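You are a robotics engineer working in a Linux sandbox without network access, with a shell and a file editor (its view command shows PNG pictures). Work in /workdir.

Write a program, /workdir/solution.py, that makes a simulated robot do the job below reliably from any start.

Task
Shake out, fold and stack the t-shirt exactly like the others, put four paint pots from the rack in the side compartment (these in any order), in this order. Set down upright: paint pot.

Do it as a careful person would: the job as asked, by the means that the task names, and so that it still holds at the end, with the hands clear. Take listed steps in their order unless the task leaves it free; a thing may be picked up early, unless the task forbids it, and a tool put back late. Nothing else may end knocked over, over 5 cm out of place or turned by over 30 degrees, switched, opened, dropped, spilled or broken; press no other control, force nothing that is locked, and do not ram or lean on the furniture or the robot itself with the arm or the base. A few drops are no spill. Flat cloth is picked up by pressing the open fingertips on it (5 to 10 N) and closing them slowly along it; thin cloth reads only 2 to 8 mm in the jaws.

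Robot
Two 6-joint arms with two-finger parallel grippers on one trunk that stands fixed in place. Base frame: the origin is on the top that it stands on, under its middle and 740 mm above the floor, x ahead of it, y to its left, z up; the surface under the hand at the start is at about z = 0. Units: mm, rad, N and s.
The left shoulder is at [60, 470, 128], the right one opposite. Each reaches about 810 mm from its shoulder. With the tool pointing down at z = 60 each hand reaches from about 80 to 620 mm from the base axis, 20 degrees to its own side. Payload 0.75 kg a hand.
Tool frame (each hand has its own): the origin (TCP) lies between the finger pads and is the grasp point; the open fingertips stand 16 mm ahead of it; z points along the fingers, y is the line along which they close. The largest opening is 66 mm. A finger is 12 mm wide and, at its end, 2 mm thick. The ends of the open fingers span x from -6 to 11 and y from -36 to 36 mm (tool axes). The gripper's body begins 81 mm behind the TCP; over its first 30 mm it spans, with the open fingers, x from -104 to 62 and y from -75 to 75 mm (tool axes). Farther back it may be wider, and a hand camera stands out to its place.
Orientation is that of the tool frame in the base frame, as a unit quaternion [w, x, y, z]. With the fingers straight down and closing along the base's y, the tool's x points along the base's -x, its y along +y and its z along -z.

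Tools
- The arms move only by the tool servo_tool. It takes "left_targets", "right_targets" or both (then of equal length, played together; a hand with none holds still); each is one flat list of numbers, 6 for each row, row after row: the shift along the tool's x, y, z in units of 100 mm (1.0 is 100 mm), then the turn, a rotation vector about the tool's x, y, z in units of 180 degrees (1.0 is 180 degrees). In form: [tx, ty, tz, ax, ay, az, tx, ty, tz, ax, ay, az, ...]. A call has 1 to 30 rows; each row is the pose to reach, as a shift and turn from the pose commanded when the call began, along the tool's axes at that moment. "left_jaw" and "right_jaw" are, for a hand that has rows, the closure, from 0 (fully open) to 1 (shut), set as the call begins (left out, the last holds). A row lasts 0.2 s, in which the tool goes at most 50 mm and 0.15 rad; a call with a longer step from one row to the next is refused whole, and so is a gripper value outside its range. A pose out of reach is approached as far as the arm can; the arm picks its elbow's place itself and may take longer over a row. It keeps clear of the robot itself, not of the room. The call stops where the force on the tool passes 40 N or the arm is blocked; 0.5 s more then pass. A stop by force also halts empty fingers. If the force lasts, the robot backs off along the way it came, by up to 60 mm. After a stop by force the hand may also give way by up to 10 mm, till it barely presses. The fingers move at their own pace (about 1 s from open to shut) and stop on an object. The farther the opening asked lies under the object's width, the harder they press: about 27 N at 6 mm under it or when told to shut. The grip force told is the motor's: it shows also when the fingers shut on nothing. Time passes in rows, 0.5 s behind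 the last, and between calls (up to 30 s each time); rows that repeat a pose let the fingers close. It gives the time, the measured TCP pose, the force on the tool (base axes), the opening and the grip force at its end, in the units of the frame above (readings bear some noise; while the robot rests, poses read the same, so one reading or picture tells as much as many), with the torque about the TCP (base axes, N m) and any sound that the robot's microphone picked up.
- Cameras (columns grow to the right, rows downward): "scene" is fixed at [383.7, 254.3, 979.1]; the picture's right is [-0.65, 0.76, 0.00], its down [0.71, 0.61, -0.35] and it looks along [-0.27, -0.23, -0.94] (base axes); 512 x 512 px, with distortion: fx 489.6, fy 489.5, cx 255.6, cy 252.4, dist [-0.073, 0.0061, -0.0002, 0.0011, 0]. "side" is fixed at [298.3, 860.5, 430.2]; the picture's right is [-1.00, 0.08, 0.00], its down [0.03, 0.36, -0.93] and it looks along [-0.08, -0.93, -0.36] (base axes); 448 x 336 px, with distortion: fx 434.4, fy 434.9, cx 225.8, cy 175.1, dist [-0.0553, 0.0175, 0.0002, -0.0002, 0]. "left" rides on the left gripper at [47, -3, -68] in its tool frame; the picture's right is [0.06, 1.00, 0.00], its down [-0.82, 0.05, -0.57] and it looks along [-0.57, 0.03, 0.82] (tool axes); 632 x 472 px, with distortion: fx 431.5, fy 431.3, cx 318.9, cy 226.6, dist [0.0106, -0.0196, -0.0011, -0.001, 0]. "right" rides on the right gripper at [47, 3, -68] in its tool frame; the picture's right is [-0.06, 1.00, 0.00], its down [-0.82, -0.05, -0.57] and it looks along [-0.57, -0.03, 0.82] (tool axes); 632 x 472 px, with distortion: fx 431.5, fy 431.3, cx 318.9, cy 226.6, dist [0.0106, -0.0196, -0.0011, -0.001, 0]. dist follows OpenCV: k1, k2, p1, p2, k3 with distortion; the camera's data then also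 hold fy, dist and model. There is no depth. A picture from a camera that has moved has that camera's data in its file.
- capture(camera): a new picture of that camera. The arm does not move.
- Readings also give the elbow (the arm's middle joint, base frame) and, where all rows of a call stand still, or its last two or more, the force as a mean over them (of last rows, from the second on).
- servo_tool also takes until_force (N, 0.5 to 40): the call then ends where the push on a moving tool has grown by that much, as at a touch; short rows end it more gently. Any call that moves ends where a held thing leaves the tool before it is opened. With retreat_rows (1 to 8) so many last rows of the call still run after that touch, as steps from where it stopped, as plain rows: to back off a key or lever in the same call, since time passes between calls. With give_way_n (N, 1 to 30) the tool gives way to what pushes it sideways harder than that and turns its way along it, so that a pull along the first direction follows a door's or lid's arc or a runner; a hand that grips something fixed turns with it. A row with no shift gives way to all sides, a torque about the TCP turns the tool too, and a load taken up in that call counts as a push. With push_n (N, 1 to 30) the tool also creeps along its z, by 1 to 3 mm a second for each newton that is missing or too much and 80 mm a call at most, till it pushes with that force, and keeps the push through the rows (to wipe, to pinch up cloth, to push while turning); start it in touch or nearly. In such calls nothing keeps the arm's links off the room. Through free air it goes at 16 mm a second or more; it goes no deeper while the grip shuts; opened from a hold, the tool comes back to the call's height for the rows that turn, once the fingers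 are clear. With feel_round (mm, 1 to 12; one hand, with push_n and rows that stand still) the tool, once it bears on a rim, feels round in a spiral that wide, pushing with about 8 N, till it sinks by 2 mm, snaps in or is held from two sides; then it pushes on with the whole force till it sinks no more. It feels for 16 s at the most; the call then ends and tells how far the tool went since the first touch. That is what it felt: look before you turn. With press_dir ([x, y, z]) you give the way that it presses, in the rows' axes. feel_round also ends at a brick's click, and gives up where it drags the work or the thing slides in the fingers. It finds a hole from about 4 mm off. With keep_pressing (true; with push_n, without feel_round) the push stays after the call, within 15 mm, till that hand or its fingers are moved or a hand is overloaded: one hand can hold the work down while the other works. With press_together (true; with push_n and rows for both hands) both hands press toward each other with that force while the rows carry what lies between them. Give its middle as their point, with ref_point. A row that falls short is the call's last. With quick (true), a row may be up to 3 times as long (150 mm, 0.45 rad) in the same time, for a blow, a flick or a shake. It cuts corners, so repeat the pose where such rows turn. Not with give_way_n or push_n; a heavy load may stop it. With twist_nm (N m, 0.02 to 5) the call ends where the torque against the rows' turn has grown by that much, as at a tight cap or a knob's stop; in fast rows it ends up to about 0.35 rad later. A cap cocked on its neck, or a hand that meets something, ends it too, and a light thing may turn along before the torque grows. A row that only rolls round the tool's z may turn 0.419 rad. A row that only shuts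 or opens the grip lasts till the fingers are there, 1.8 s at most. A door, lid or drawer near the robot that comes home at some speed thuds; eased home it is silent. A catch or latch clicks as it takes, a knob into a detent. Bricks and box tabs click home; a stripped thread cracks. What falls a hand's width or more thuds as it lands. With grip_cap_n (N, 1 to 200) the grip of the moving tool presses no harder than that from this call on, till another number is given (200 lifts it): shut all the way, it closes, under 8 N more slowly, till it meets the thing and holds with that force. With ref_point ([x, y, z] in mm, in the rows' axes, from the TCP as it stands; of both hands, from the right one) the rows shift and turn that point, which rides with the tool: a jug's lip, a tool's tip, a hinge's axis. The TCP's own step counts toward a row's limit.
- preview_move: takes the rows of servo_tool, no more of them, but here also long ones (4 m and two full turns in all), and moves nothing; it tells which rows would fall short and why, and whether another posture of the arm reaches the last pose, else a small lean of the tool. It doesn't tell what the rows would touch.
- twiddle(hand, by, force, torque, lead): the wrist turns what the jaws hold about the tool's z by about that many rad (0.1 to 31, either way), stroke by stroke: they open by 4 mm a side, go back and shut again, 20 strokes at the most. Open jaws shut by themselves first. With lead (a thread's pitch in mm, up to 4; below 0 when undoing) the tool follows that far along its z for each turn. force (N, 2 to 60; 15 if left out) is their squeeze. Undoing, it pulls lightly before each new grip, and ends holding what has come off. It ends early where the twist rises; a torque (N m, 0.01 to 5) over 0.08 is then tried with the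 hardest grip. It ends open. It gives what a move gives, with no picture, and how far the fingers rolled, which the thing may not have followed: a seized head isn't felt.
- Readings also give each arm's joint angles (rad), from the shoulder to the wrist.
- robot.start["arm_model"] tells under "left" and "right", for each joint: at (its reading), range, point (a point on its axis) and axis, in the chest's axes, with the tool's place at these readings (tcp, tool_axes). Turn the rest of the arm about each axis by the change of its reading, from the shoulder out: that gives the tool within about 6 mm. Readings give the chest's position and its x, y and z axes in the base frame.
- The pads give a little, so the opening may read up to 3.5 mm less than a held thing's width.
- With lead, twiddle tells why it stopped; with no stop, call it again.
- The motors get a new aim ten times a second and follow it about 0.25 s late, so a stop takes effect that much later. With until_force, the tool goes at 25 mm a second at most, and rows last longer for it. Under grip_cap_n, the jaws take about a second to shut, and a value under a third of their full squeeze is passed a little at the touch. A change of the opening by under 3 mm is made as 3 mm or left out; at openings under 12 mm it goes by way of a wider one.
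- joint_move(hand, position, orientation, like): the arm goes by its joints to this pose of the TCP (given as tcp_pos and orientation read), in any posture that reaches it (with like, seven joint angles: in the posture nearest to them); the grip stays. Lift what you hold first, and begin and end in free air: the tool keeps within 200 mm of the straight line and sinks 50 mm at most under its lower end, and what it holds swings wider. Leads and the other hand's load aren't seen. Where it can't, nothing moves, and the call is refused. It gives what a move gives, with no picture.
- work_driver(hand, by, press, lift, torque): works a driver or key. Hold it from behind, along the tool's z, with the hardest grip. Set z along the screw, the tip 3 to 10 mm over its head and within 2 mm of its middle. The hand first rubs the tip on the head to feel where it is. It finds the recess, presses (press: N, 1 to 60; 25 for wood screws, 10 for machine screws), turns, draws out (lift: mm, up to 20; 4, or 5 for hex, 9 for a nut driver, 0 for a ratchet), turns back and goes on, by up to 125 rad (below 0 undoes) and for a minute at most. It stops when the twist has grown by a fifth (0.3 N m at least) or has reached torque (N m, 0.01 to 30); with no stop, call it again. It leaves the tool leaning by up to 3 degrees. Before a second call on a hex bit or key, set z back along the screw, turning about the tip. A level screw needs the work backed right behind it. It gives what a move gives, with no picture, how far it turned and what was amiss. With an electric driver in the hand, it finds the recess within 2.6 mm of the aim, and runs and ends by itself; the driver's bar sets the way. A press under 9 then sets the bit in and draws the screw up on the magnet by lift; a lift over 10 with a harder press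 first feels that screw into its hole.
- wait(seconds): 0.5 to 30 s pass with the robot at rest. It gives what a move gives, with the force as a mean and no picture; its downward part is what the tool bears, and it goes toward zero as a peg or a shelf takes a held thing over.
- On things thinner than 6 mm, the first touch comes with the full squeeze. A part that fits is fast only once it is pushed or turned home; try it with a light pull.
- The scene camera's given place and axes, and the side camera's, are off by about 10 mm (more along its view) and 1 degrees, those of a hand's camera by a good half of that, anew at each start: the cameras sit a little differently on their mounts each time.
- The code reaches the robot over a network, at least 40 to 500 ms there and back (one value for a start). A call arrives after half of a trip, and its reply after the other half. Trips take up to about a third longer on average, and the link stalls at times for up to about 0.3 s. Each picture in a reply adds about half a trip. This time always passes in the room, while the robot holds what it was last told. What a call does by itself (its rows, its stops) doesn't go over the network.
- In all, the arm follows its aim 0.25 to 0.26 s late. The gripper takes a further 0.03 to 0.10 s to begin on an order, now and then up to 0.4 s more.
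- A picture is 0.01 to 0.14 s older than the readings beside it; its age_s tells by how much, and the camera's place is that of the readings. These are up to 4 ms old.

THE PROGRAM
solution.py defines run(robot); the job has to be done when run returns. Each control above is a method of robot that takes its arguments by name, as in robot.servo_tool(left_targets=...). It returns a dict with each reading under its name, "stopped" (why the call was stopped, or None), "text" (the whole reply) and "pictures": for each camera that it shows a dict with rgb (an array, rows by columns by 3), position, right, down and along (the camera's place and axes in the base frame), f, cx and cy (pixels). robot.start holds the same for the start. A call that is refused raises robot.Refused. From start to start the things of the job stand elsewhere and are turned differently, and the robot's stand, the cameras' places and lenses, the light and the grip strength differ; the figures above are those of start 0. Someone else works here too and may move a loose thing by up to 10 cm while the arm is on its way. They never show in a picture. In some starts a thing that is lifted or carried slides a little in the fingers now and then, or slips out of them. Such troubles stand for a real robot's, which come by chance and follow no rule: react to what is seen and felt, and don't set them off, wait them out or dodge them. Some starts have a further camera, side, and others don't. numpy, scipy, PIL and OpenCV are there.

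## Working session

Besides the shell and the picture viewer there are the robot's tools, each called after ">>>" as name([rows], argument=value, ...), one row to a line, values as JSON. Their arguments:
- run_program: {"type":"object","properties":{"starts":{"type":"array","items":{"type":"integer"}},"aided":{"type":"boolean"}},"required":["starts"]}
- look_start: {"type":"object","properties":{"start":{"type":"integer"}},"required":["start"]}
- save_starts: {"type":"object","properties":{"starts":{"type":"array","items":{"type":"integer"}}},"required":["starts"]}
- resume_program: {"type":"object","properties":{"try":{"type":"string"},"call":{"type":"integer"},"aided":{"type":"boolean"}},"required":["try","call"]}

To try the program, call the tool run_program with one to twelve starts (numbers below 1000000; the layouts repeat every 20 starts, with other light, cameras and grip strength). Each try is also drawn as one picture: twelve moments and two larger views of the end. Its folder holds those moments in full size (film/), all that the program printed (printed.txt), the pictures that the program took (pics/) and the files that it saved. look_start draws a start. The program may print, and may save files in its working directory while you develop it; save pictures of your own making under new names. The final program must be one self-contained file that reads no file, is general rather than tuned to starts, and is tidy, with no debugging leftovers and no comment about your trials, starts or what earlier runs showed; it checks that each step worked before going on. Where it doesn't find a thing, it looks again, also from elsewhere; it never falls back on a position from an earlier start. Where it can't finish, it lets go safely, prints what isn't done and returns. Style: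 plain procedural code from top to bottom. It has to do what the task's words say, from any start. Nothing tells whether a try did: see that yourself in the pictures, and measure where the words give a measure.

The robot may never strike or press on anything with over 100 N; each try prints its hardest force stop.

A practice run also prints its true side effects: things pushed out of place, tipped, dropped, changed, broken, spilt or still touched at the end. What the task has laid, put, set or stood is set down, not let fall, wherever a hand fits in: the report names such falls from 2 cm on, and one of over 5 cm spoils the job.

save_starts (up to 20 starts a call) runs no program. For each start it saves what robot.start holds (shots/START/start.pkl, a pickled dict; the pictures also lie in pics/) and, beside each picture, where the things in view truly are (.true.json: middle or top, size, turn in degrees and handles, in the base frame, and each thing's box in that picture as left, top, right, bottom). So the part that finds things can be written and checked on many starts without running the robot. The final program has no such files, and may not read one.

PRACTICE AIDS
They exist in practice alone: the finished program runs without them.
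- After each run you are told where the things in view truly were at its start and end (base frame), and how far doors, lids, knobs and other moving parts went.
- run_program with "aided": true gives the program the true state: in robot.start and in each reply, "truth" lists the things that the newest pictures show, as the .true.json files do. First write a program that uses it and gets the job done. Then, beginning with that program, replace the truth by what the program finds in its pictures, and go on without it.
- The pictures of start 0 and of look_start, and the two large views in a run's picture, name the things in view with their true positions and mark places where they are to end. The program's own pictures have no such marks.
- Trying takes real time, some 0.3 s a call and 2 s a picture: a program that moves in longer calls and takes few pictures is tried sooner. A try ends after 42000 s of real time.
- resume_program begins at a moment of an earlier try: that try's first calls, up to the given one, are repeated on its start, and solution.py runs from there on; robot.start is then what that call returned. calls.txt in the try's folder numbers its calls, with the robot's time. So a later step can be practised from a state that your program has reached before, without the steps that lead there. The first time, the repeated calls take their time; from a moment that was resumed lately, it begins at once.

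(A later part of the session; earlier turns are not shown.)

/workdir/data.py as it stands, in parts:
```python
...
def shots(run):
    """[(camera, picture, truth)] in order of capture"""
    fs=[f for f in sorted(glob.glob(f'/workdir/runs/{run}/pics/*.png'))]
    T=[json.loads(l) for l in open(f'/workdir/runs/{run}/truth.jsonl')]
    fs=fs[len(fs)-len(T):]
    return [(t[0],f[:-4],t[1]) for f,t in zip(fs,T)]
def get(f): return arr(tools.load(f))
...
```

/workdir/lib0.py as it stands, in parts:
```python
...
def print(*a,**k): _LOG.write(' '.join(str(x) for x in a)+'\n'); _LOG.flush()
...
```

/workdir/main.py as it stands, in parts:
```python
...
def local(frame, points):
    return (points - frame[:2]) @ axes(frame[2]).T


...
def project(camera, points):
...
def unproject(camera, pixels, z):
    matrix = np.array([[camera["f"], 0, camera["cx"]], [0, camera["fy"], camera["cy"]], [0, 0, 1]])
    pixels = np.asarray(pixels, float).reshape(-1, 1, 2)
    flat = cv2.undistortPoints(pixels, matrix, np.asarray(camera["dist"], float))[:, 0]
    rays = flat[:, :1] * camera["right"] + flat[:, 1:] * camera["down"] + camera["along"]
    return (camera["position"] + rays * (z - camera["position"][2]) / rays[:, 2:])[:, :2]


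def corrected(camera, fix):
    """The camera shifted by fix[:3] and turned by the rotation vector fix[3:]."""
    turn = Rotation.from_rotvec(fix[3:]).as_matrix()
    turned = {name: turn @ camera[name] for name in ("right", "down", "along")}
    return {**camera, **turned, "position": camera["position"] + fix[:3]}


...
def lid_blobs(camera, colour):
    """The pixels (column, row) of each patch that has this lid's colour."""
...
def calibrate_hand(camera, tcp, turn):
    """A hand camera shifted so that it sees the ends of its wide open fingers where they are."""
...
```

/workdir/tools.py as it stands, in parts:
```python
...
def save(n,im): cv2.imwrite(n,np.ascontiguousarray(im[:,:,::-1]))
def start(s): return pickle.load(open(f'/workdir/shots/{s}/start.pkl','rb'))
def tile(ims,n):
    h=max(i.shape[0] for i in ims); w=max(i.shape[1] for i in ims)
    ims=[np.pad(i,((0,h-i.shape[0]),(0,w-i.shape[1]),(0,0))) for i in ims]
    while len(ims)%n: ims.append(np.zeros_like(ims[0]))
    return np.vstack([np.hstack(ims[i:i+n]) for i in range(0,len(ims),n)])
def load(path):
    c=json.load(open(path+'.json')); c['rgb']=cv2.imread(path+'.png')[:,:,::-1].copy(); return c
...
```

```bash
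cd /workdir && cat sol007.py; echo ------; cat solution.py; echo -----; cat t9.py; echo ----; cat data.py tools.py; echo; cat dry.py
```

```text
import sys; sys.path.insert(0,'/workdir')
from lib import *
AX=74.; NECK=np.array([255.,85])
def place(u,v): return NECK+u*toward(AX-90)+(470-v)*toward(AX)
def look():
    park(); cam=cap('scene'); cap('left'); return cam,shirt_mask(cam)
def inset(m,p,by=20):
    c=cells(m); near=c[np.linalg.norm(c-p,axis=1)<45]
    v=(near.mean(0) if len(near)>150 else np.array(tee()['centre'][:2]))-p
    return p+by*unit(v),len(near)*4/(np.pi*45**2)
def aim(h,p): return (*p,azim(h,p))
def strip(p):
    pinch(left=aim('left',p))
    go(left=[(*p,200),(260,230,450),(215,130,640,-20)]); cap('side')
    shake(hands=['left'],d=(0,0,-100)); cap('side')
    go(left=[(215,130,560),(330,670,45)])
    m=cells(shirt_mask(cap('scene'))); L=pos('left')[:2]
    tip=m[np.argmax(np.linalg.norm(m-L,axis=1))]; q=tip+16*unit(m[np.linalg.norm(m-tip,axis=1)<40].mean(0)-tip)
    log('tip',tip,np.linalg.norm(q-L))
    if radius('right',q)>745: let_go('left'); return
    pinch(right=aim('right',q)); d,a=span()
    carry((200,100,200,85,d-10),(150,75,420,84,d))
    f0=None
    while d<545:
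        d+=20; carry((150,75,420,84,d)); f=force('left')[:2]@toward(84); f0=f if f0 is None else f0
        log('   stretch',round(d),round(np.linalg.norm(pos('left')-pos('right'))),round(f,1),round(force('right')[:2]@toward(84),1))
        if f<f0-7: break
    cap('side'); shake(); cap('side')
    carry((150,75,380,84,d-5),(535,65,42,97,d-5),step=42); let_go()
def sidelay(s,hm):
    pinch(right=aim('right',s),left=aim('left',hm)); d,a=span(); d=float(np.clip(d,345,372)); log('   span',span())
    R=place(-238,366); L=place(-156,14); b=heading(L-R); back=toward(b-90)
    up=SHOULDER['right'][:2]+unit(s-SHOULDER['right'][:2])*min(radius('right',s),630)
    carry((*s,120,a,min(d,span()[0])),(*up,560,a,d),(*(R+520*back),560,b,d)); shake(); cap('side')
    carry((*(R+520*back),500,b,d),(*R,42,b,d),step=42); let_go()
def fold(side):
    t=tee(); oc=np.array(t['own_corners'])[:,:2]; n=np.array(t['neck'][:2]); ax=unit(oc[:2].mean(0)-n) if side<0 else S.ax
    if side<0: S.ax=ax; S.n=n; S.oc=oc
    lat=np.array([ax[1],-ax[0]])*side; n=S.n; oc=S.oc
    hm=max(oc[:2],key=lambda p:p@lat)-14*lat-14*ax; s=max(oc[2:],key=lambda p:p@lat)-20*lat+4*ax
    log('fold',side,hm,s,radius('right',s))
    pinch(right=aim('right',s),left=aim('left',hm)); ways={}
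    for h,p in(('right',s),('left',hm)):
        r=(p-n)@lat-110; ways[h]=[(*(p-lat*r*(1-np.cos(t))),26+12*t/np.pi+.85*r*np.sin(t)) for t in np.linspace(0,np.pi,9)[1:]]
    go(step=30,**ways); let_go()
def stack(variant):
    n,ax=S.n,S.ax; lat=np.array([ax[1],-ax[0]]); a=heading(ax)
    P=np.array(max([x for x in S.truth0 if x['name']=='folded t-shirt'],key=lambda x:x['centre'][2])['centre'])
    if variant==0:
        w=82; l=n+w*lat+18*ax; r=n-w*lat+18*ax; pinch(opening=50,z=2,left=(*l,a-270,20),right=(*r,a-90,20))
    else:
        w=92; l=n+w*lat+32*ax; r=n-w*lat+32*ax; pinch(opening=46,z=2,left=(*l,a-180),right=(*r,a))
    d,b=span(); x0=P[0]-122; y=P[1]-w; g=33 if variant==0 else 45; L=470-g
    carry((*(r+60*ax),170,b,d),(*(r+10*ax),400,b,d),(*(r-20*ax),550,b,d),(x0,y,550,90,d)); cap('side'); cap('scene'); cap('right')
    top=45+L+16; F=x0+238; R=F-(x0+g)
    carry((x0+5,y,top+10,90,d),(F,y,70+R,90,d),step=30); cap('side'); cap('scene')
    carry(*[(F-R*np.sin(t),y,78+.92*R*np.cos(t),90,d) for t in np.linspace(0,np.pi/2,7)[1:]],step=30); cap('side'); let_go()
def run(robot):
    init(robot); S.truth0=LAST['truth']
    for h in HANDS: jump(h,PARK[h])
    for rnd in range(6):
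        try:
            cam,m=look(); t=tee(); oc=np.array(t['own_corners'])[:,:2]
            rgb,_=topview(cam); printed=int((m&~teal(rgb)&(rgb[...,0]>120)).sum()); log('ROUND',rnd,t['lies_open'],'print',printed)
            ax=heading(oc[:2].mean(0)-t['neck'][:2]); flat=t['lies_open']>.9 and abs(wrap(ax-AX))<15
            if flat and printed<100: break
            ins=[inset(m,p) for p in oc]; log('   exposed',[round(i[1],2) for i in ins])
            up=np.array(t['own_corners'])[:,2]
            pairs=[(s,hm) for s,hm in((2,1),(3,0)) if ins[s][1]<.5 and ins[hm][1]<.5 and radius('right',ins[s][0])<750 and min(up[s],up[hm])>-15 and radius('left',ins[hm][0])>150 and np.linalg.norm(oc[s]-oc[hm])>280]
            if len(pairs)==2: pairs.sort(key=lambda p:oc[p[0]][0]*(-1 if printed>100 else 1))
            if rnd and pairs: sidelay(ins[pairs[0][0]][0],ins[pairs[0][1]][0])
            else:
                k=3 if rnd==0 else min([k for k in range(4) if radius('left',oc[k])>150 and up[k]>-15],key=lambda k:ins[k][1])
                strip(inset(m,oc[k],12)[0])
        except Stopped as e:
            log('STOP',e)
            try: let_go()
            except Stopped: pass
    else: look(); return
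    try:
        fold(-1); look(); fold(1); look(); stack(startno()%2)
    except Stopped as e: log('STOP',e); let_go()
    look()
------
import sys; sys.path.insert(0,'/workdir')
from lib import *
def look():
    park(); cam=cap('scene'); cap('left'); return cam,shirt_mask(cam)
def aim(h,p): return (*p,azim(h,p))
def fold(side):
    t=tee(); oc=np.array(t['own_corners'])[:,:2]; n=np.array(t['neck'][:2])
    if side>0: S.ax=unit(oc[:2].mean(0)-n); S.n=n
    ax=S.ax; n=S.n; lat=np.array([ax[1],-ax[0]])*side
    hm=max(oc[:2],key=lambda p:p@lat)-14*lat-14*ax; s=max(oc[2:],key=lambda p:p@lat)-19*lat+6*ax
    while radius('right',s)>745: s=s-.914*lat-.406*ax
    log('fold',side,hm,s,radius('right',s),'lateral',(hm-n)@lat,(s-n)@lat)
    pinch(right=aim('right',s),left=(*hm,near_yaw('left',hm,heading(ax)))); cap('scene'); ways={}
    for h,p in(('right',s),('left',hm)):
        r=(p-n)@lat-107-8; ways[h]=[(*(p-lat*r*(1-np.cos(t))),24+12*t/np.pi+.8*r*np.sin(t)) for t in np.linspace(0,np.pi,9)[1:]]
    go(step=30,**ways); cap('scene'); cap('left'); cap('side'); let_go()
def stack(variant):
    n,ax=S.n,S.ax; lat=np.array([ax[1],-ax[0]]); a=heading(ax)
    m=cells(shirt_mask(cap('scene')))-n; band=m[abs(m@ax-60)<30]@lat; lo,hi=band.min(),band.max(); log('band',lo,hi)
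    n=np.array(tee()['neck'][:2]); n=n+lat*((S.n-n)@lat+(lo+hi)/2)
    P=np.array(max([x for x in LAST['truth'] if x['name']=='folded t-shirt'],key=lambda x:x['centre'][2])['centre'])
    if variant==0:
        w=82; l=n+w*lat+18*ax; r=n-w*lat+18*ax; pinch(opening=50,z=2,left=(*l,a-270,20),right=(*r,a-90,20))
    else:
        w=(hi-lo)/2-15; l=n+w*lat+32*ax; r=n-w*lat+32*ax; pinch(opening=46,z=2,left=(*l,a-180),right=(*r,a))
    cap('side'); cap('scene')
    d,b=span(); x0=P[0]-122; y=P[1]-w; g=33 if variant==0 else 45; L=470-g
    carry((*(r+60*ax),170,b,d),(*(r+10*ax),400,b,d),(*(r-20*ax),550,b,d)); cap('side')
    carry((x0,y,550,90,d)); cap('side'); cap('scene')
    top=45+L+16; F=x0+238; R=F-(x0+g)
    carry((x0+5,y,top+10,90,d),(F,y,70+R,90,d),step=30); cap('side'); cap('scene')
    carry(*[(F-R*np.sin(t),y,78+.92*R*np.cos(t),90,d) for t in np.linspace(0,np.pi/2,7)[1:]],step=30); cap('side'); cap('scene'); let_go()
def run(robot):
    init(robot); log(list(robot.start)); log(time.ctime())
    for h in HANDS: jump(h,PARK[h])
    cap('scene')
    try:
        fold(1); look(); fold(-1); look(); stack(runno()%2)
    except Stopped as e: log('STOP',e); let_go()
    look(); cap('side'); log(time.ctime())
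-----
from data import *; from tools import start; import main as M, glob
from scipy.spatial.transform import Rotation as Rot
np.set_printoptions(precision=1,suppress=True,linewidth=200)
seen=set()
for d in sorted(glob.glob('runs/00[57]_*'),reverse=True):
    run=d[5:]; s=int(run.split('start')[1])
    if s in seen: continue
    seen.add(s)
    try: S=[x for x in shots(run) if x[0]=='scene']
    except Exception as e: print(run,'no truth'); continue
    sc=M.corrected(get(S[0][1]),np.load(d+'/fix.npy')); T=S[0][2]
    P=max([x for x in T if x['name']=='folded t-shirt'],key=lambda x:x['centre'][2]); B=[x for x in T if x['name']=='gift box'][0]; C=[x for x in T if 'compart' in x['name']][0]
    p=M.find_pile(sc); b=M.find_box(sc,p); pots=np.array([x['centre'][:2] for x in T if 'pot' in x['name']]); pots=pots[np.argsort(-pots[:,1])]
    f=[M.find_pot(sc,c) for c in M.LID_HUES]
    print(s,'pile',p-[*P['centre'][:2],P['yaw']-90],'box',b-[*B['centre'][:2],B['yaw']-90],round(M.state['ridge'],2),'comp',M.local(np.r_[B['centre'][:2],B['yaw']-90],np.array(C['top'][:2])),'pots',[None if a is None else np.int32(np.round(a-b)).tolist() for a,b in zip(f,pots)])
for s in range(20):
    st=start(s); q=st['right_orientation']; R=Rot.from_quat([*q[1:],q[0]]).as_matrix()
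    r=M.calibrate_hand(st['pictures']['right'],np.array(st['right_tcp_pos']),R); print(s,r is not None,*M.state['hand_fix'])
----
import json,glob,os,numpy as np,tools
def arr(c):
    for k in('position','right','down','along'): c[k]=np.array(c[k],float)
    return c
def shots(run):
    """[(camera, picture, truth)] in order of capture"""
    fs=[f for f in sorted(glob.glob(f'/workdir/runs/{run}/pics/*.png'))]
    T=[json.loads(l) for l in open(f'/workdir/runs/{run}/truth.jsonl')]
    fs=fs[len(fs)-len(T):]
    return [(t[0],f[:-4],t[1]) for f,t in zip(fs,T)]
def get(f): return arr(tools.load(f))
def pairs(run):
    S=shots(run); return [(a[1],b[1],a[2]) for a,b in zip(S,S[1:]) if a[0]=='scene' and b[0]=='left' and abs(json.load(open(b[1]+'.json'))['position'][1]-690)<60]
def tee(T): 
    t=[x for x in T or [] if 'own_corners' in x]; return t[0] if t else None
import numpy as np, cv2, pickle, json
def project(c,P):
    P=np.asarray(P,float)-np.asarray(c['position'])
    z=P@np.asarray(c['along']); x=P@np.asarray(c['right'])/z; y=P@np.asarray(c['down'])/z
    k1,k2,p1,p2,k3=c['dist']; r2=x*x+y*y; g=1+k1*r2+k2*r2*r2+k3*r2**3
    xd=x*g+2*p1*x*y+p2*(r2+2*x*x); yd=y*g+p1*(r2+2*y*y)+2*p2*x*y
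    return np.stack([c['f']*xd+c['cx'],c['fy']*yd+c['cy']],-1)
def top(c,z=0,x0=-350,x1=700,y0=-700,y1=1100,mm=2.,grid=True):
    # picture: x up, y left
    xs=np.arange(x1,x0,-mm); ys=np.arange(y1,y0,-mm)
    X,Y=np.meshgrid(xs,ys,indexing='ij')
    uv=project(c,np.stack([X,Y,np.full_like(X,z)],-1)).astype(np.float32)
    im=cv2.remap(c['rgb'],uv[...,0],uv[...,1],cv2.INTER_CUBIC)
    if grid:
        for x in range(-300,700,100):
            for y in range(-700,1100,100):
                p=(int((y1-y)/mm),int((x1-x)/mm)); cv2.circle(im,p,1,(255,0,0),-1)
                if y==int(np.floor((y1-1)/100)*100): cv2.putText(im,str(x),p,0,.35,(255,255,0),1)
                if x==int(np.floor((x1-1)/100)*100): cv2.putText(im,str(y),p,0,.35,(255,255,0),1)
    return im
def save(n,im): cv2.imwrite(n,np.ascontiguousarray(im[:,:,::-1]))
def start(s): return pickle.load(open(f'/workdir/shots/{s}/start.pkl','rb'))
def tile(ims,n):
    h=max(i.shape[0] for i in ims); w=max(i.shape[1] for i in ims)
    ims=[np.pad(i,((0,h-i.shape[0]),(0,w-i.shape[1]),(0,0))) for i in ims]
    while len(ims)%n: ims.append(np.zeros_like(ims[0]))
    return np.vstack([np.hstack(ims[i:i+n]) for i in range(0,len(ims),n)])
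def load(path):
    c=json.load(open(path+'.json')); c['rgb']=cv2.imread(path+'.png')[:,:,::-1].copy(); return c
import glob
def pics(run,cam=''):
    return [load(f[:-4]) for f in sorted(glob.glob(f'/workdir/runs/{run}/pics/*{cam}.png'))]

"""kinematic dry run: python dry.py RUN CAPINDEX  (fixed truth/pictures from that capture)"""
import sys,os,json,pickle,shutil,numpy as np
from scipy.spatial.transform import Rotation as Rot
sys.path.insert(0,'/workdir'); import tools
run,call=sys.argv[1],sys.argv[2]; s=int(run.split('start')[1].split('_')[0])
def arr(c):
    for k in('position','right','down','along'): c[k]=np.array(c[k])
    return c
class R:
    class Refused(Exception): pass
    def __init__(m):
        m.st=pickle.load(open(f'/workdir/shots/{s}/start.pkl','rb')); m.start=dict(m.st); m.pose={}; m.t=1.
        for h in('left','right'):
            q=m.st[h+'_orientation']; m.pose[h]=(np.array(m.st[h+'_tcp_pos']),Rot.from_quat([*q[1:],q[0]]).as_matrix())
        import glob; fs=sorted(glob.glob(f'/workdir/runs/{run}/pics/*.png'))[4:]
        k=[i for i,f in enumerate(fs) if os.path.basename(f).startswith(call)][0]
        m.truth=json.loads(open(f'/workdir/runs/{run}/truth.jsonl').readlines()[k])[1]
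        m.pics={c:arr(tools.load([f for f in fs[k:]+fs if f.endswith(c+'.png')][0][:-4])) for c in('scene','left')}
        m.start['truth']=m.truth; m.start['clock']=1.; m.w={'left':66,'right':66}
    def reply(m):
        r={k:v for k,v in m.st.items() if k not in('pictures','arm_model')}; r.update(clock=m.t,stopped=None,text='',truth=m.truth,pictures={})
        for h,(p,M) in m.pose.items():
            r[h+'_tcp_pos']=list(np.r_[p[:2],max(p[2]-10,18)]); r[h+'_orientation']=list(np.roll(Rot.from_matrix(M).as_quat(),1)); r[h+'_contact_force']=[0,0,max(0,28-p[2])*1.5]; r[h+'_gripper_width']=max(3.5,m.w[h])
        return r
    def servo_tool(m,**a):
        for h in m.pose:
            if h+'_targets' in a:
                rows=np.reshape(a[h+'_targets'],(-1,6)); assert len(rows)<=30; k=3 if a.get('quick') else 1
                P=np.vstack([[0,0,0],rows[:,:3]*100]); Q=Rot.from_rotvec(np.vstack([[0,0,0],rows[:,3:]*np.pi]))
                assert np.linalg.norm(np.diff(P,axis=0),axis=1).max()<=50*k and (Q[:-1].inv()*Q[1:]).magnitude().max()<=.15*k
                p,M=m.pose[h]; m.pose[h]=(p+M@P[-1],M@Q[-1].as_matrix())
                if h+'_jaw' in a: m.w[h]=66*(1-a[h+'_jaw'])
        m.t+=.2*len(rows)+.8; return m.reply()
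    def joint_move(m,hand,position,orientation,like=None):
        m.pose[hand]=(np.array(position),Rot.from_quat(np.roll(orientation,-1)).as_matrix()); m.t+=3; return m.reply()
    def wait(m,seconds): m.t+=seconds; return m.reply()
    def capture(m,camera): r=m.reply(); r['pictures']={camera:m.pics.get(camera,m.pics['left'])}; return r
d=f'/tmp/{sys.argv[3] if len(sys.argv)>3 else 0}_start{s}'; shutil.rmtree(d,ignore_errors=True); os.makedirs(d); os.chdir(d)
import solution; r=R(); solution.run(r); print('robot time',r.t); print(''.join(l for l in open('log.txt') if not l.startswith('#') and 'pinch miss' not in l)[-3000:])
```

View /workdir/start0/pics/000_scene.png

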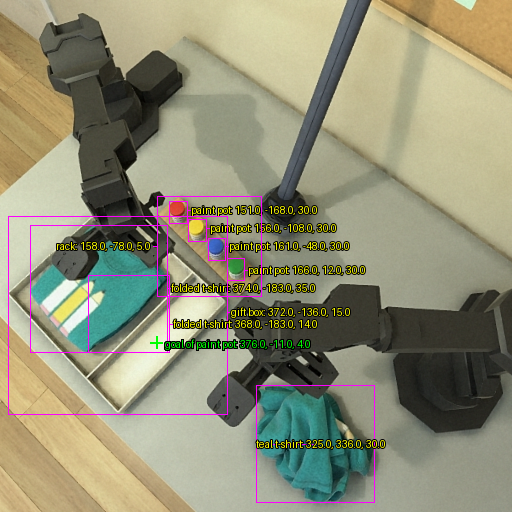

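```bash
cd /workdir && ls runs v | head -100; cat t5.py; cat show.py; cat t8.py
```

```text
runs:
002_start3
003_start0
003_start1
003_start2
003_start4
004_start0
004_start12
004_start15
004_start3
004_start4
004_start8
005_start0
005_start1
005_start10
005_start11
005_start12
005_start15
005_start2
005_start3
005_start4
005_start5
005_start7
005_start8
006_start11
006_start3
007_start0
007_start1
007_start10
007_start11
007_start2
007_start3
007_start4
007_start5
007_start6
007_start7
007_start8
007_start9
008_start0
009_start0

v:
a.png
b.png
c.png
sc0.png
sc1.png
sc2.png
sc3.png
from show import *
import re
def looks(r):
    """scene pictures with kind and truth"""
    T=[json.loads(l) for l in open(f'runs/{r}/truth.jsonl')]; sc=scenes(r)[1:]; out=[]; i=0
    for k,t in enumerate(T):
        if t[0]=='scene':
            tee=[x for x in t[1] or [] if 'own_corners' in x]
            out.append((sc[i],k+1<len(T) and T[k+1][0]=='left',tee[0] if tee else None)); i+=1
    return out
def marked(c,t,label,mm=3.2,x0=0,x1=620,y0=-20,y1=740):
    im=top(c,z=3,x0=x0,x1=x1,y0=y0,y1=y1,mm=mm,grid=False)
    if t:
        for n,p in zip('HhsSN',t['own_corners']+[t['neck']]): cv2.putText(im,n,(int((y1-p[1])/mm)-4,int((x1-p[0])/mm)+4),0,.45,(255,255,0),1)
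    cv2.putText(im,str(label),(2,im.shape[0]-5),0,.5,(255,255,255),1); return im
if __name__=='__main__':
    ims=[]
    for s in sys.argv[2:]:
        L=[x for x in looks(f'{sys.argv[1]}_start{s}') if x[1]][1:7]
        row=[marked(c,t,f'{s}.{i+1} {t["lies_open"] if t else ""}') for i,(c,_,t) in enumerate(L)]
        ims+=row+[0*row[0]]*(6-len(row))
    save('v/a.png',tile(ims,6))
import sys,os; from tools import *; import vis
def scenes(r):
    f=np.load(f'/workdir/runs/{r}/fix.npy'); out=[]
    for c in pics(r,'scene'):
        for k in('position','right','down','along'): c[k]=np.array(c[k])
        out.append(vis.corrected(c,f))
    return out
def tv(c,mm=2.5,x0=60,x1=640,y0=0,y1=680,label=None,z=3):
    im=top(c,z=z,x0=x0,x1=x1,y0=y0,y1=y1,mm=mm)
    if label: cv2.putText(im,str(label),(2,im.shape[0]-5),0,.6,(255,255,255),2)
    return im
def runs(n): return sorted([d for d in os.listdir('/workdir/runs') if d.startswith(n)],key=lambda d:int(d.split('start')[1].split('_')[0]))
import pickle,cv2,numpy as np,main as M; from tools import tile,save
out=pickle.load(open('/tmp/m007.pkl','rb')); ims=[]
def px(p): return (int((760-p[1])/3.2),int((640-p[0])/3.2))
for s,k,m,kn,t,r in out:
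    n=max(r,key=lambda n:r[n][0])
    if r[n][0]<.82 or m.sum()*4<80000: continue
    X,Y=np.meshgrid(640-3.2*np.arange(205),760-3.2*np.arange(240),indexing='ij'); P=np.stack([X,Y],-1)
    im=(M.on_grid(m*1.,P)[...,None]*np.array([-150,-50,-50])+60+120*M.on_grid(kn*1.,P)[...,None]).clip(0,255).astype(np.uint8)
    cv2.polylines(im,[np.array([px(p) for p in M.placed(r[n][1],M.SHAPES[n])])],True,(255,0,0))
    for p in t['own_corners']: cv2.circle(im,px(p),2,(255,255,0),-1)
    cv2.putText(im,f'{s}.{k} {n[-7:]} {r[n][0]:.2f}',(2,200),0,.45,(0,0,0)); ims.append(im)
save('v/a.png',tile(ims,6))
```

```bash
cd /workdir && python t5.py 007 0 1 2 3 4 5 && cp v/a.png v/b.png && python t5.py 007 6 7 8 9 10 11
```

```text
(no output)
```

View /workdir/v/b.png

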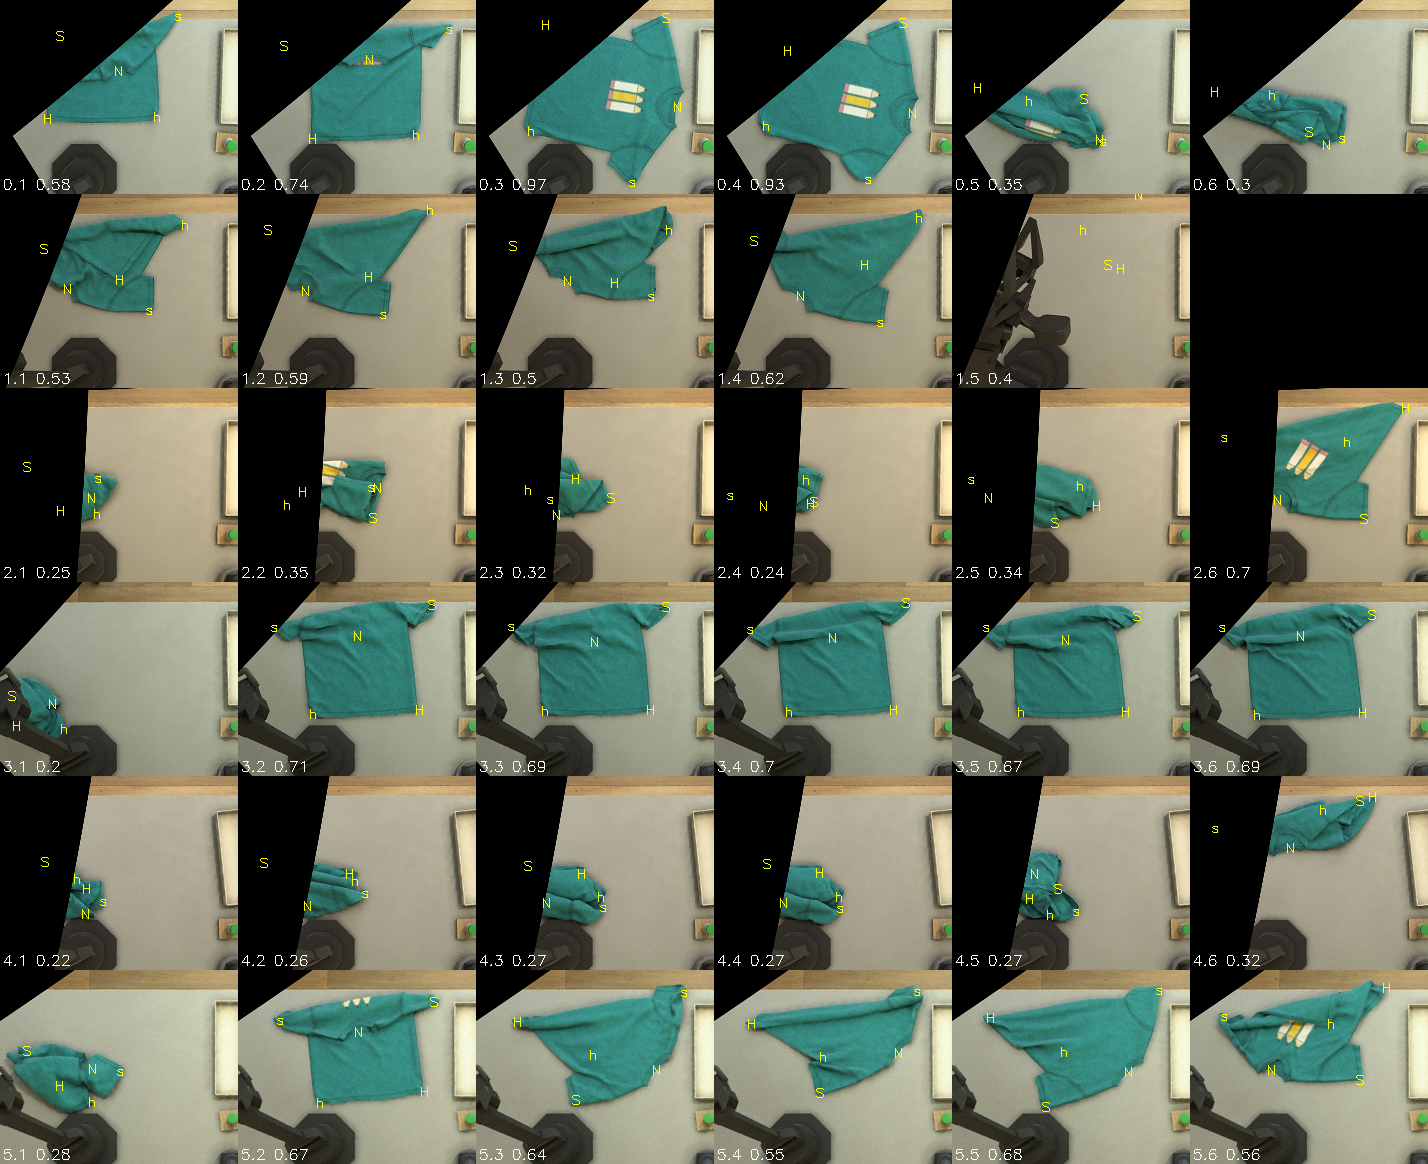

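View /workdir/v/a.png

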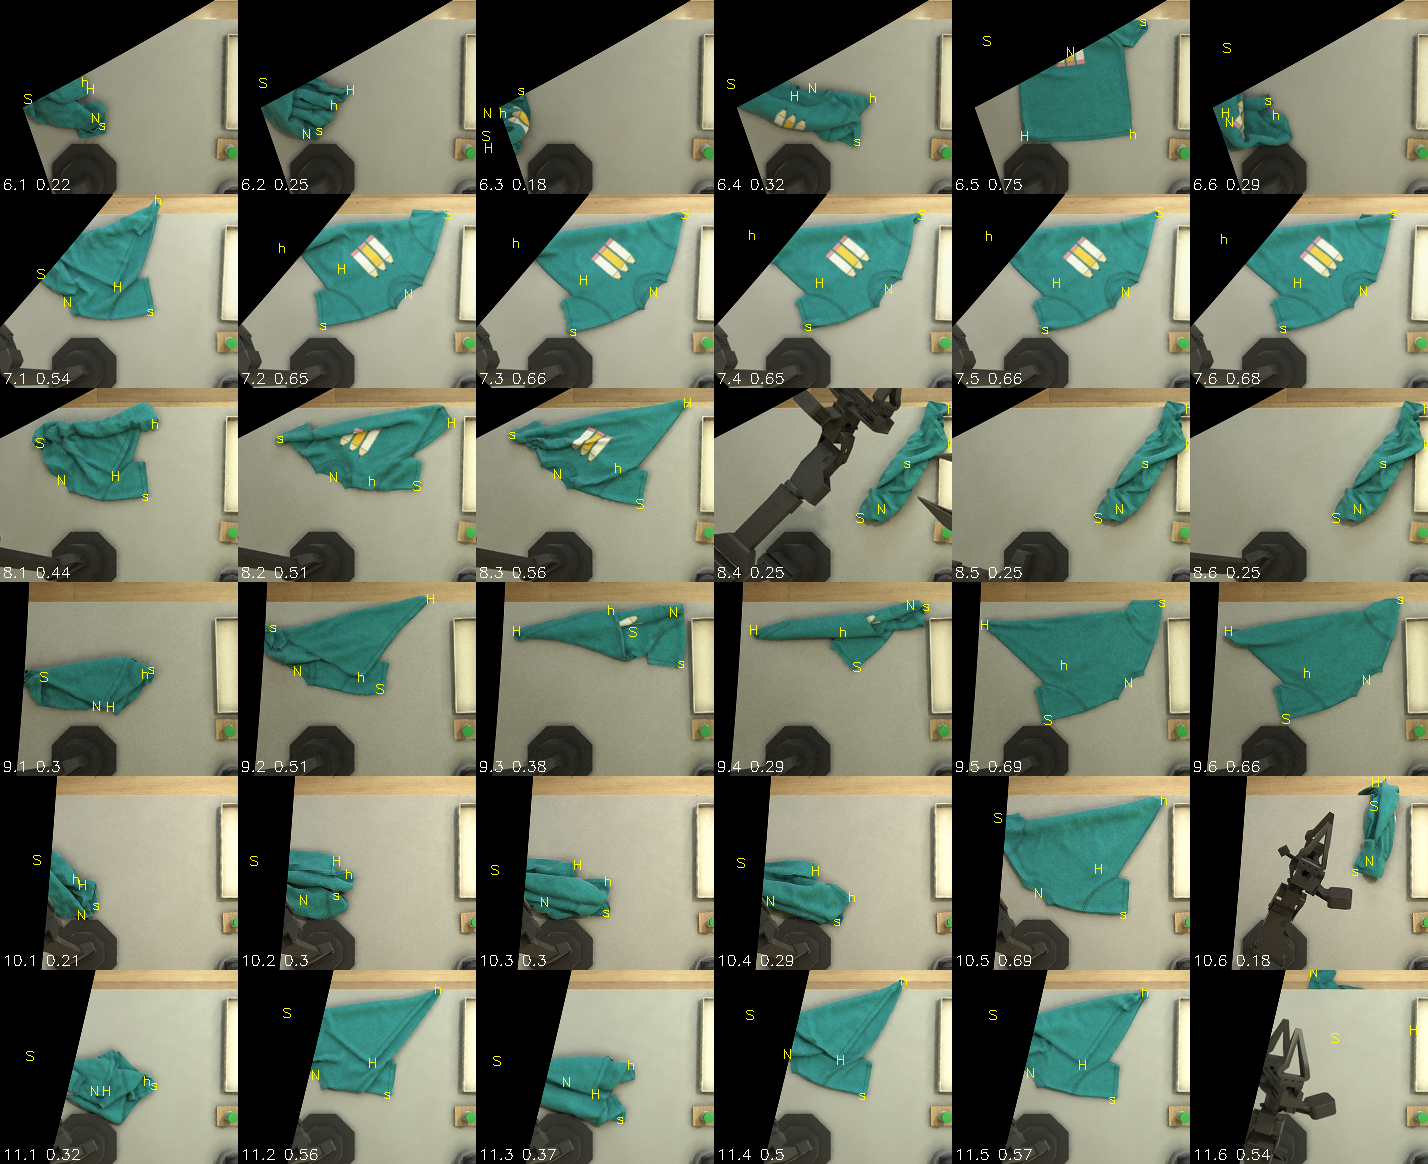

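```bash
cd /workdir && tail -n 3 runs/008_start0/truth.jsonl | head -1 | python -c "
import sys,json
for t in json.loads(sys.stdin.read())[1]: print(t)"; ls runs/008_start0 runs/008_start0/pics | tr '\n' ' '; cat runs/008_start0/printed.txt | head; grep -v 'pinch miss' runs/008_start0/log.txt | cut -c1-210 | tail -32
```

```text
{'name': 'teal t-shirt', 'centre': [348.0, -179.0, 59.0], 'corners': [[448.0, -82.0, 54.0], [235.0, -76.0, 25.0], [257.0, -279.0, 70.0], [447.0, -281.0, 64.0]], 'top_z': 101.0, 'own_corners': [[232.0, -137.0, 28.0], [223.0, -201.0, 35.0], [345.0, -289.0, 51.0], [361.0, -85.0, 55.0]], 'lies_open': 0.26, 'neck': [262.0, -185.0, 63.0]}
{'name': 'paint pot', 'centre': [151.0, -168.0, 30.0], 'size': [33.0, 33.0, 48.0], 'yaw': 85.0, 'tilt': 0, 'foot_top_z': [6.0, 54.0]}
{'name': 'side compartment', 'top': [376.0, -11.0, 4.0], 'size': [88.0, 289.0], 'yaw': 88.0}
{'name': 'paint pot', 'centre': [166.0, 12.0, 30.0], 'size': [33.0, 33.0, 48.0], 'yaw': 85.0, 'tilt': 0, 'foot_top_z': [6.0, 54.0]}
{'name': 'paint pot', 'centre': [161.0, -48.0, 30.0], 'size': [33.0, 33.0, 48.0], 'yaw': 85.0, 'tilt': 0, 'foot_top_z': [6.0, 54.0]}
{'name': 'paint pot', 'centre': [156.0, -108.0, 30.0], 'size': [33.0, 33.0, 48.0], 'yaw': 85.0, 'tilt': 0, 'foot_top_z': [6.0, 54.0]}
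{'name': 'folded t-shirt', 'centre': [374.0, -183.0, 35.0], 'size': [215.0, 244.0, 21.0], 'yaw': 89.0, 'tilt': 0, 'foot_top_z': [25.0, 45.0]}
{'name': 'folded t-shirt', 'centre': [368.0, -183.0, 14.0], 'size': [215.0, 244.0, 21.0], 'yaw': 87.0, 'tilt': 0, 'foot_top_z': [2.0, 26.0]}
{'name': 'gift box', 'centre': [372.0, -136.0, 15.0], 'size': [345.0, 295.0, 30.0], 'yaw': 88.0, 'tilt': 0, 'foot_top_z': [0.0, 30.0]}
runs/008_start0: arm.jsonl calls.txt film film.png fix.npy log.txt pics printed.txt solution.py text.txt truth.jsonl  runs/008_start0/pics: 093_left.json 093_left.png 096_scene.json 096_scene.png 102_scene.json 102_scene.png 104_scene.json 104_scene.png 105_left.json 105_left.png 106_side.json 106_side.png 111_scene.json 111_scene.png 112_left.json 112_left.png 118_scene.json 118_scene.png 120_scene.json 120_scene.png 121_left.json 121_left.png 122_side.json 122_side.png 127_scene.json 127_scene.png 128_left.json 128_left.png 129_scene.json 129_scene.png 134_side.json 134_side.png 135_scene.json 135_scene.png 137_side.json 137_side.png 139_side.json 139_side.png 140_scene.json 140_scene.png 142_side.json 142_side.png 143_scene.json 143_scene.png 145_side.json 145_side.png 146_scene.json 146_scene.png 150_scene.json 150_scene.png 151_left.json 151_left.png 152_side.json 152_side.png #25 cap left TRUE [[414, 547, 19], [282, 559, 29], [293, 186, 25], [358, 156, 26]] [272, 100, 2] 0.55 40.0
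#26 cap side TRUE [[414, 547, 19], [282, 559, 29], [293, 186, 25], [358, 156, 26]] [272, 100, 2] 0.55 40.0
#27[66s] t=177.2  | l [281 545  36] e=[-5 -1  0] a=1 F=[ 0 -1  0] w=41.8 | r [299 190  42] e=[-4 -3  5] a=2 F=[0 0 1] w=42.2
#28[12s] t=178.6  | l [282 546 175] e=[-4  0 -6] a=1 F=[ 0  0 -4] w=41.8 | r [293 173 165] e=[-3  1 -8] a=3 F=[ 6 19  1] w=42.2
#29[4s] t=183.9  | l [401 659 342] e=[ 1 -1  2] a=1 F=[-9 -6 -9] w=66.0 | r [ 281 -428  278] e=[ 1  2 -2] a=1 F=[4 2 1] w=66.0
#30 cap scene TRUE [[414, 547, 19], [290, 562, 21], [285, 188, 24], [358, 155, 25]] [272, 100, 2] 0.55 35.0
#31 cap left TRUE [[414, 547, 19], [290, 562, 21], [285, 188, 24], [358, 155, 25]] [272, 100, 2] 0.55 35.0
#32 cap scene TRUE [[414, 547, 19], [290, 562, 21], [285, 188, 24], [358, 155, 25]] [272, 100, 2] 0.55 35.0
band -107.462506850829 94.52919215082856
#33[3s] t=189.1  | l [356 103  55] e=[0 3 9] a=1 F=[1 0 2] w=49.8 | r [183 130  56] e=[-5 -2 10] a=1 F=[ -2 -13   0] w=50.0
#34[7s] t=190.0  | l [357 102  22] e=[ 2  3 10] a=1 F=[ 4 -1  7] w=50.0 | r [189 130  20] e=[-5 -4 12] a=2 F=[ -3 -18   4] w=50.4
#35[62s] t=195.6  | l [357 102  22] e=[1 3 9] a=1 F=[-3  4  5] w=5.6 | r [191 133  20] e=[-3 -2 11] a=1 F=[-1 -9  2] w=3.2
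#36 cap side TRUE [[411, 538, 19], [291, 553, 20], [282, 175, 23], [358, 143, 23]] [269, 93, 4] 0.55 34.0
#37 cap scene TRUE [[411, 538, 19], [291, 553, 20], [282, 176, 23], [358, 143, 23]] [269, 93, 4] 0.55 34.0
#38[36s] t=199.9  | l [358  74 546] e=[ 8 -5 -4] a=3 F=[ 0  0 -2] w=2.8 | r [195 131 542] e=[ 7 15 -8] a=3 F=[ 1 11  4] w=3.0
#39 cap side TRUE [[402, 76, 92], [241, 191, 107], [316, 123, 426], [413, 87, 392]] [283, 96, 550] 0.09 551.0
#40[35s] t=204.6  | l [ 256 -105  555] e=[ 4 -6  5] a=2 F=[-4 11 -9] w=2.8 | r [ 256 -262  550] e=[4 3 0] a=1 F=[ 4  5 13] w=2.8
#41 cap side TRUE [[241, -147, 116], [224, -217, 83], [248, -313, 404], [217, -80, 418]] [256, -192, 541] 0.08 567.0
#42 cap scene TRUE [[246, -138, 116], [228, -200, 84], [242, -312, 404], [218, -78, 418]] [254, -192, 540] 0.08 567.0
#43[22s] t=208.1  | l [ 490 -101  278] e=[ 0 -2  3] a=2 F=[-5  5  0] w=2.8 | r [ 488 -264  278] e=[-2  1  3] a=2 F=[-15  -3  -8] w=2.8
#44 cap side TRUE [[234, -136, 26], [222, -200, 36], [444, -295, 132], [448, -75, 137]] [507, -194, 267] 0.31 287.0
#45 cap scene TRUE [[234, -136, 26], [222, -200, 36], [439, -294, 133], [448, -76, 137]] [505, -194, 268] 0.31 286.0
#46[27s] t=211.2  | l [286 -96  89] e=[ 2  3 11] a=1 F=[ 3 -3  3] w=2.8 | r [ 286 -267   84] e=[ 1 -2  6] a=1 F=[1 0 4] w=2.8
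#47 cap side TRUE [[229, -138, 33], [223, -200, 37], [344, -289, 51], [360, -85, 54]] [297, -187, 84] 0.26 96.0
#48 cap scene TRUE [[229, -138, 33], [223, -200, 36], [344, -289, 51], [360, -85, 54]] [297, -187, 84] 0.26 96.0
#49[20s] t=213.2  | l [287 -96  88] e=[ 2  3 10] a=1 F=[ 1 -4  1] w=41.8 | r [ 285 -266   82] e=[ 0 -1  4] a=1 F=[1 0 5] w=41.6
#50[12s] t=214.5  | l [283 -90 211] e=[ -2  -2 -10] a=4 F=[ 0 -1 -5] w=41.8 | r [ 282 -278  214] e=[-3 -1 -7] a=2 F=[-1  1 -5] w=41.8
#51[4s] t=218.3  | l [400 659 340] e=[ 0 -1  0] a=1 F=[-9 -6 -8] w=65.8 | r [ 278 -428  276] e=[-2  2 -4] a=1 F=[-5  0 -6] w=65.8
#52 cap scene TRUE [[232, -137, 28], [223, -201, 35], [345, -289, 51], [361, -85, 55]] [262, -185, 63] 0.26 101.0
#53 cap left TRUE [[232, -137, 28], [223, -201, 35], [345, -289, 51], [361, -85, 55]] [262, -185, 63] 0.26 101.0
#54 cap side TRUE [[232, -137, 28], [223, -201, 35], [345, -289, 51], [361, -85, 55]] [262, -185, 63] 0.26 101.0
Fri Jan  1 17:46:10 2027
```

```bash
cd /workdir && cat > t10.py <<'EOF'
from data import *; from tools import *; import main as M, glob
from scipy.spatial.transform import Rotation as Rot
np.set_printoptions(precision=1,suppress=True,linewidth=200)
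ims=[]
for s in (0,5,7,10):
    run=f'007_start{s}'; S=[x for x in shots(run) if x[0]=='scene']
    sc=M.corrected(get(S[0][1]),np.load(f'runs/{run}/fix.npy'))
    hsv=cv2.cvtColor(sc['rgb'],cv2.COLOR_RGB2HSV)
    for b in M.lid_blobs(sc,'yellow'):
        p=M.unproject(sc,b,50); print(s,len(b),p.mean(0),np.array(cv2.minAreaRect(p.astype(np.float32))[1]),np.median(hsv[b[:,1],b[:,0]],0))
    ims.append(top(sc,z=50,x0=80,x1=560,y0=-340,y1=80,mm=1.3,grid=False))
save('v/a.png',tile(ims,4))
for s in range(20):
    T=json.load(open(glob.glob(f'shots/{s}/**/*scene.true.json',recursive=True)[0])); T=T if isinstance(T,list) else T['things'] if 'things' in T else list(T.values())[0]
    P=sorted([x for x in T if x['name']=='folded t-shirt'],key=lambda x:-x['centre'][2]); B=[x for x in T if x['name']=='gift box'][0]
    f=np.r_[B['centre'][:2],B['yaw']-90]
    print(s,f,[(M.local(f,np.array(p['centre'][:2])),p['yaw']-B['yaw'],p['size']) for p in P])
for s in range(20):
    st=start(s); q=st['right_orientation']; R=Rot.from_quat([*q[1:],q[0]]).as_matrix()
    r=M.calibrate_hand(st['pictures']['right'],np.array(st['right_tcp_pos']),R); print(s,r is not None,*M.state['hand_fix'])
EOF
python t10.py
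```

```text
0 66 [ 151.2 -108.8] [21.4 16.6] [ 27. 174. 241.]
0 [ 372. -136.   -2.] [(array([46.9,  3.6]), 1.0, [215.0, 244.0, 21.0]), (array([47.1, -2.4]), -1.0, [215.0, 244.0, 21.0])]
1 [ 370. -156.    0.] [(array([47.,  4.]), 0.0, [215.0, 244.0, 21.0]), (array([48., -2.]), -1.0, [215.0, 244.0, 21.0])]
2 [ 356. -145.   -1.] [(array([46.9,  3.8]), 1.0, [215.0, 244.0, 21.0]), (array([48. , -2.2]), -1.0, [215.0, 244.0, 21.0])]
3 [ 373. -153.    1.] [(array([47.1,  4.2]), 1.0, [215.0, 244.0, 21.0]), (array([49.9, -3.9]), -1.0, [215.0, 244.0, 21.0])]
4 [ 370. -131.    6.] [(array([46.7,  4.1]), 0.0, [215.0, 244.0, 21.0]), (array([52.6, -6.5]), -1.0, [215.0, 244.0, 21.0])]
5 [ 365. -120.    0.] [(array([47.,  4.]), 1.0, [215.0, 244.0, 21.0]), (array([49., -2.]), -1.0, [215.0, 244.0, 21.0])]
6 [ 360. -152.   -1.] [(array([47. ,  2.8]), 0.0, [215.0, 244.0, 21.0]), (array([47. , -2.2]), -1.0, [215.0, 244.0, 21.0])]
7 [ 359. -144.   -3.] [(array([46.9,  3.5]), 1.0, [215.0, 244.0, 21.0]), (array([47.2, -2.5]), 0.0, [215.0, 244.0, 21.0])]
8 [ 367. -154.   -1.] [(array([45.9,  3.8]), 0.0, [215.0, 244.0, 21.0]), (array([47. , -2.2]), -1.0, [215.0, 244.0, 21.0])]
9 [ 358. -123.    1.] [(array([46.1,  4.2]), 1.0, [215.0, 244.0, 21.0]), (array([50. , -2.9]), 0.0, [215.0, 244.0, 21.0])]
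10 [ 379. -133.    0.] [(array([47.,  4.]), 1.0, [215.0, 244.0, 21.0]), (array([50., -3.]), 0.0, [215.0, 244.0, 21.0])]
11 [ 378. -148.   -1.] [(array([46.9,  3.8]), 1.0, [215.0, 244.0, 21.0]), (array([48. , -2.2]), -1.0, [215.0, 244.0, 21.0])]
12 [ 371. -129.    4.] [(array([46.4,  4.8]), 1.0, [215.0, 244.0, 21.0]), (array([51.7, -5.6]), 0.0, [215.0, 244.0, 21.0])]
13 [ 365. -120.    0.] [(array([47.,  4.]), 1.0, [215.0, 244.0, 21.0]), (array([49., -2.]), -1.0, [215.0, 244.0, 21.0])]
14 [ 371. -135.   -7.] [(array([46.9,  3.7]), 1.0, [215.0, 244.0, 21.0]), (array([43.7, -2.7]), 0.0, [215.0, 244.0, 21.0])]
15 [ 368. -151.    0.] [(array([47.,  3.]), 1.0, [215.0, 244.0, 21.0]), (array([49., -3.]), 0.0, [215.0, 244.0, 21.0])]
16 [ 371. -122.    4.] [(array([46.4,  3.8]), 0.0, [215.0, 244.0, 21.0]), (array([50.7, -6.6]), -1.0, [215.0, 244.0, 21.0])]
17 [ 359. -125.    2.] [(array([46.1,  3.4]), 0.0, [215.0, 244.0, 21.0]), (array([49.9, -4.7]), -1.0, [215.0, 244.0, 21.0])]
18 [ 363. -127.   -1.] [(array([46.9,  3.8]), 0.0, [215.0, 244.0, 21.0]), (array([47. , -2.2]), -1.0, [215.0, 244.0, 21.0])]
19 [ 352. -131.    1.] [(array([47.1,  3.2]), 0.0, [215.0, 244.0, 21.0]), (array([49. , -2.9]), -1.0, [215.0, 244.0, 21.0])]
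0 False [ 8.5  0.7 -5.9] [  7.  16. -16. -65.   7.  19.   2.  27.]
1 False [ 20.3 -17.3 -27.7] [ -5. -54.   3. -21.   2.  40.  -0.  34.]
2 False [ 24.2 -15.6 -37.5] [ -5. -56.   3. -25.   1.  45.   1.  36.]
3 False [ 5.8 -6.7 -1.2] [ 29.   6. -37. -35.   5.  11.   0.  16.]
4 False [  2.6 -11.3  -2.4] [ 25.   8. -32. -35.   5.   9.  -0.  16.]
5 False [ 43.  -11.1 -63.7] [ -4. -45.   2. -20.   1.  39.   1.  26.]
6 True [-1.8 -3.  -8.7] [-2. -5.  4.  4.  1. -5. -3.  6.]
7 False [ 5.4 -0.1 -3.7] [ 11.  12. -18. -44.   5.  11.   1.  19.]
8 False [ 11.5 -19.2 -18.8] [ -5. -64.   3. -26.   2.  49.   1.  41.]
9 False [ 28.  -14.7 -49.5] [ -5. -60.   2. -31.   2.  49.   1.  41.]
10 False [  2.   -1.9 -11.1] [ 29.  22. -43. -76.   7.  22.   4.  28.]
11 True [  7.   -2.2 -16.9] [-3. -5.  4.  2.  1. -3. -3.  7.]
12 True [-8.7 -1.9 -0.3] [-2. -7.  4.  4.  2. -4. -4.  8.]
13 False [ 31.7 -14.7 -45.2] [ -4. -46.   2. -18.   1.  36.   1.  27.]
14 True [-4.5  4.3  5.7] [-3. -6.  5.  5.  2. -5. -4.  6.]
15 False [ 35.7  -8.2 -47.3] [ -5. -62.   2. -34.   2.  52.   2.  43.]
16 False [ 26.9 -14.8 -37.6] [ -4. -52.   3. -22.   1.  40.   0.  33.]
17 False [ 17.5 -19.6 -31.1] [ -4. -49.   3. -16.   2.  35.  -1.  30.]
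18 False [ 15.7  -7.9 -19.8] [ 23.  -1. -28. -27.   4.  11.   0.  16.]
19 False [ 16.  -20.2 -18.5] [ -4. -40.   4.  -5.   1.  27.  -0.  18.]
```

View /workdir/v/a.png

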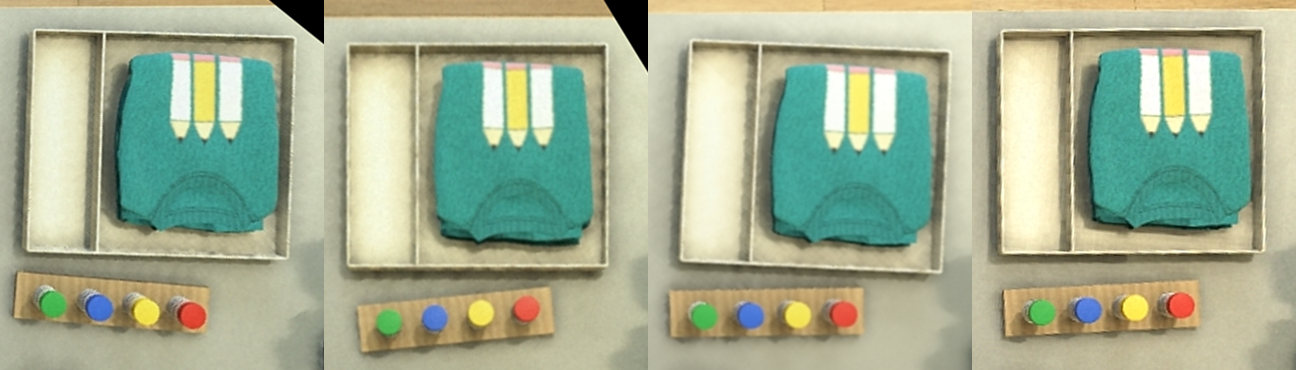

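```bash
cd /workdir && cat > t11.py <<'EOF'
from data import *; from tools import *; import main as M, glob
from scipy.spatial.transform import Rotation as Rot
ims=[]
for s in (0,1,3,6,11,14):
    st=start(s); q=st['right_orientation']; R=Rot.from_quat([*q[1:],q[0]]).as_matrix(); c=st['pictures']['right']; im=c['rgb'].copy()
    for side in(-1,1):
        for p in ([6,34*side,16],[-6,33*side,16]):
            cv2.circle(im,tuple(np.int32(M.project(c,np.array(st['right_tcp_pos'])+R@p))),3,(255,0,0),-1)
    ims.append(cv2.resize(im,None,fx=.75,fy=.75))
save('v/a.png',tile(ims,3))
EOF
python t11.py; ls runs/005_start1/pics runs/006_start3/pics | grep png | tr '\n' ' '
```

```text
000_left.png 000_right.png 000_scene.png 000_side.png 002_scene.png 004_right.png 007_right.png 015_right.png 017_right.png 020_right.png 027_right.png 030_right.png 032_right.png 040_right.png 042_right.png 045_right.png 053_right.png 057_left.png 059_left.png 062_left.png 064_left.png 067_scene.png 000_left.png 000_right.png 000_scene.png 000_side.png 004_left.png 005_scene.png 018_scene.png 019_right.png 025_scene.png 026_right.png 032_scene.png 033_right.png 039_scene.png 040_right.png 048_scene.png 049_left.png 055_scene.png 056_left.png 062_scene.png 063_left.png 069_scene.png 073_scene.png 
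```

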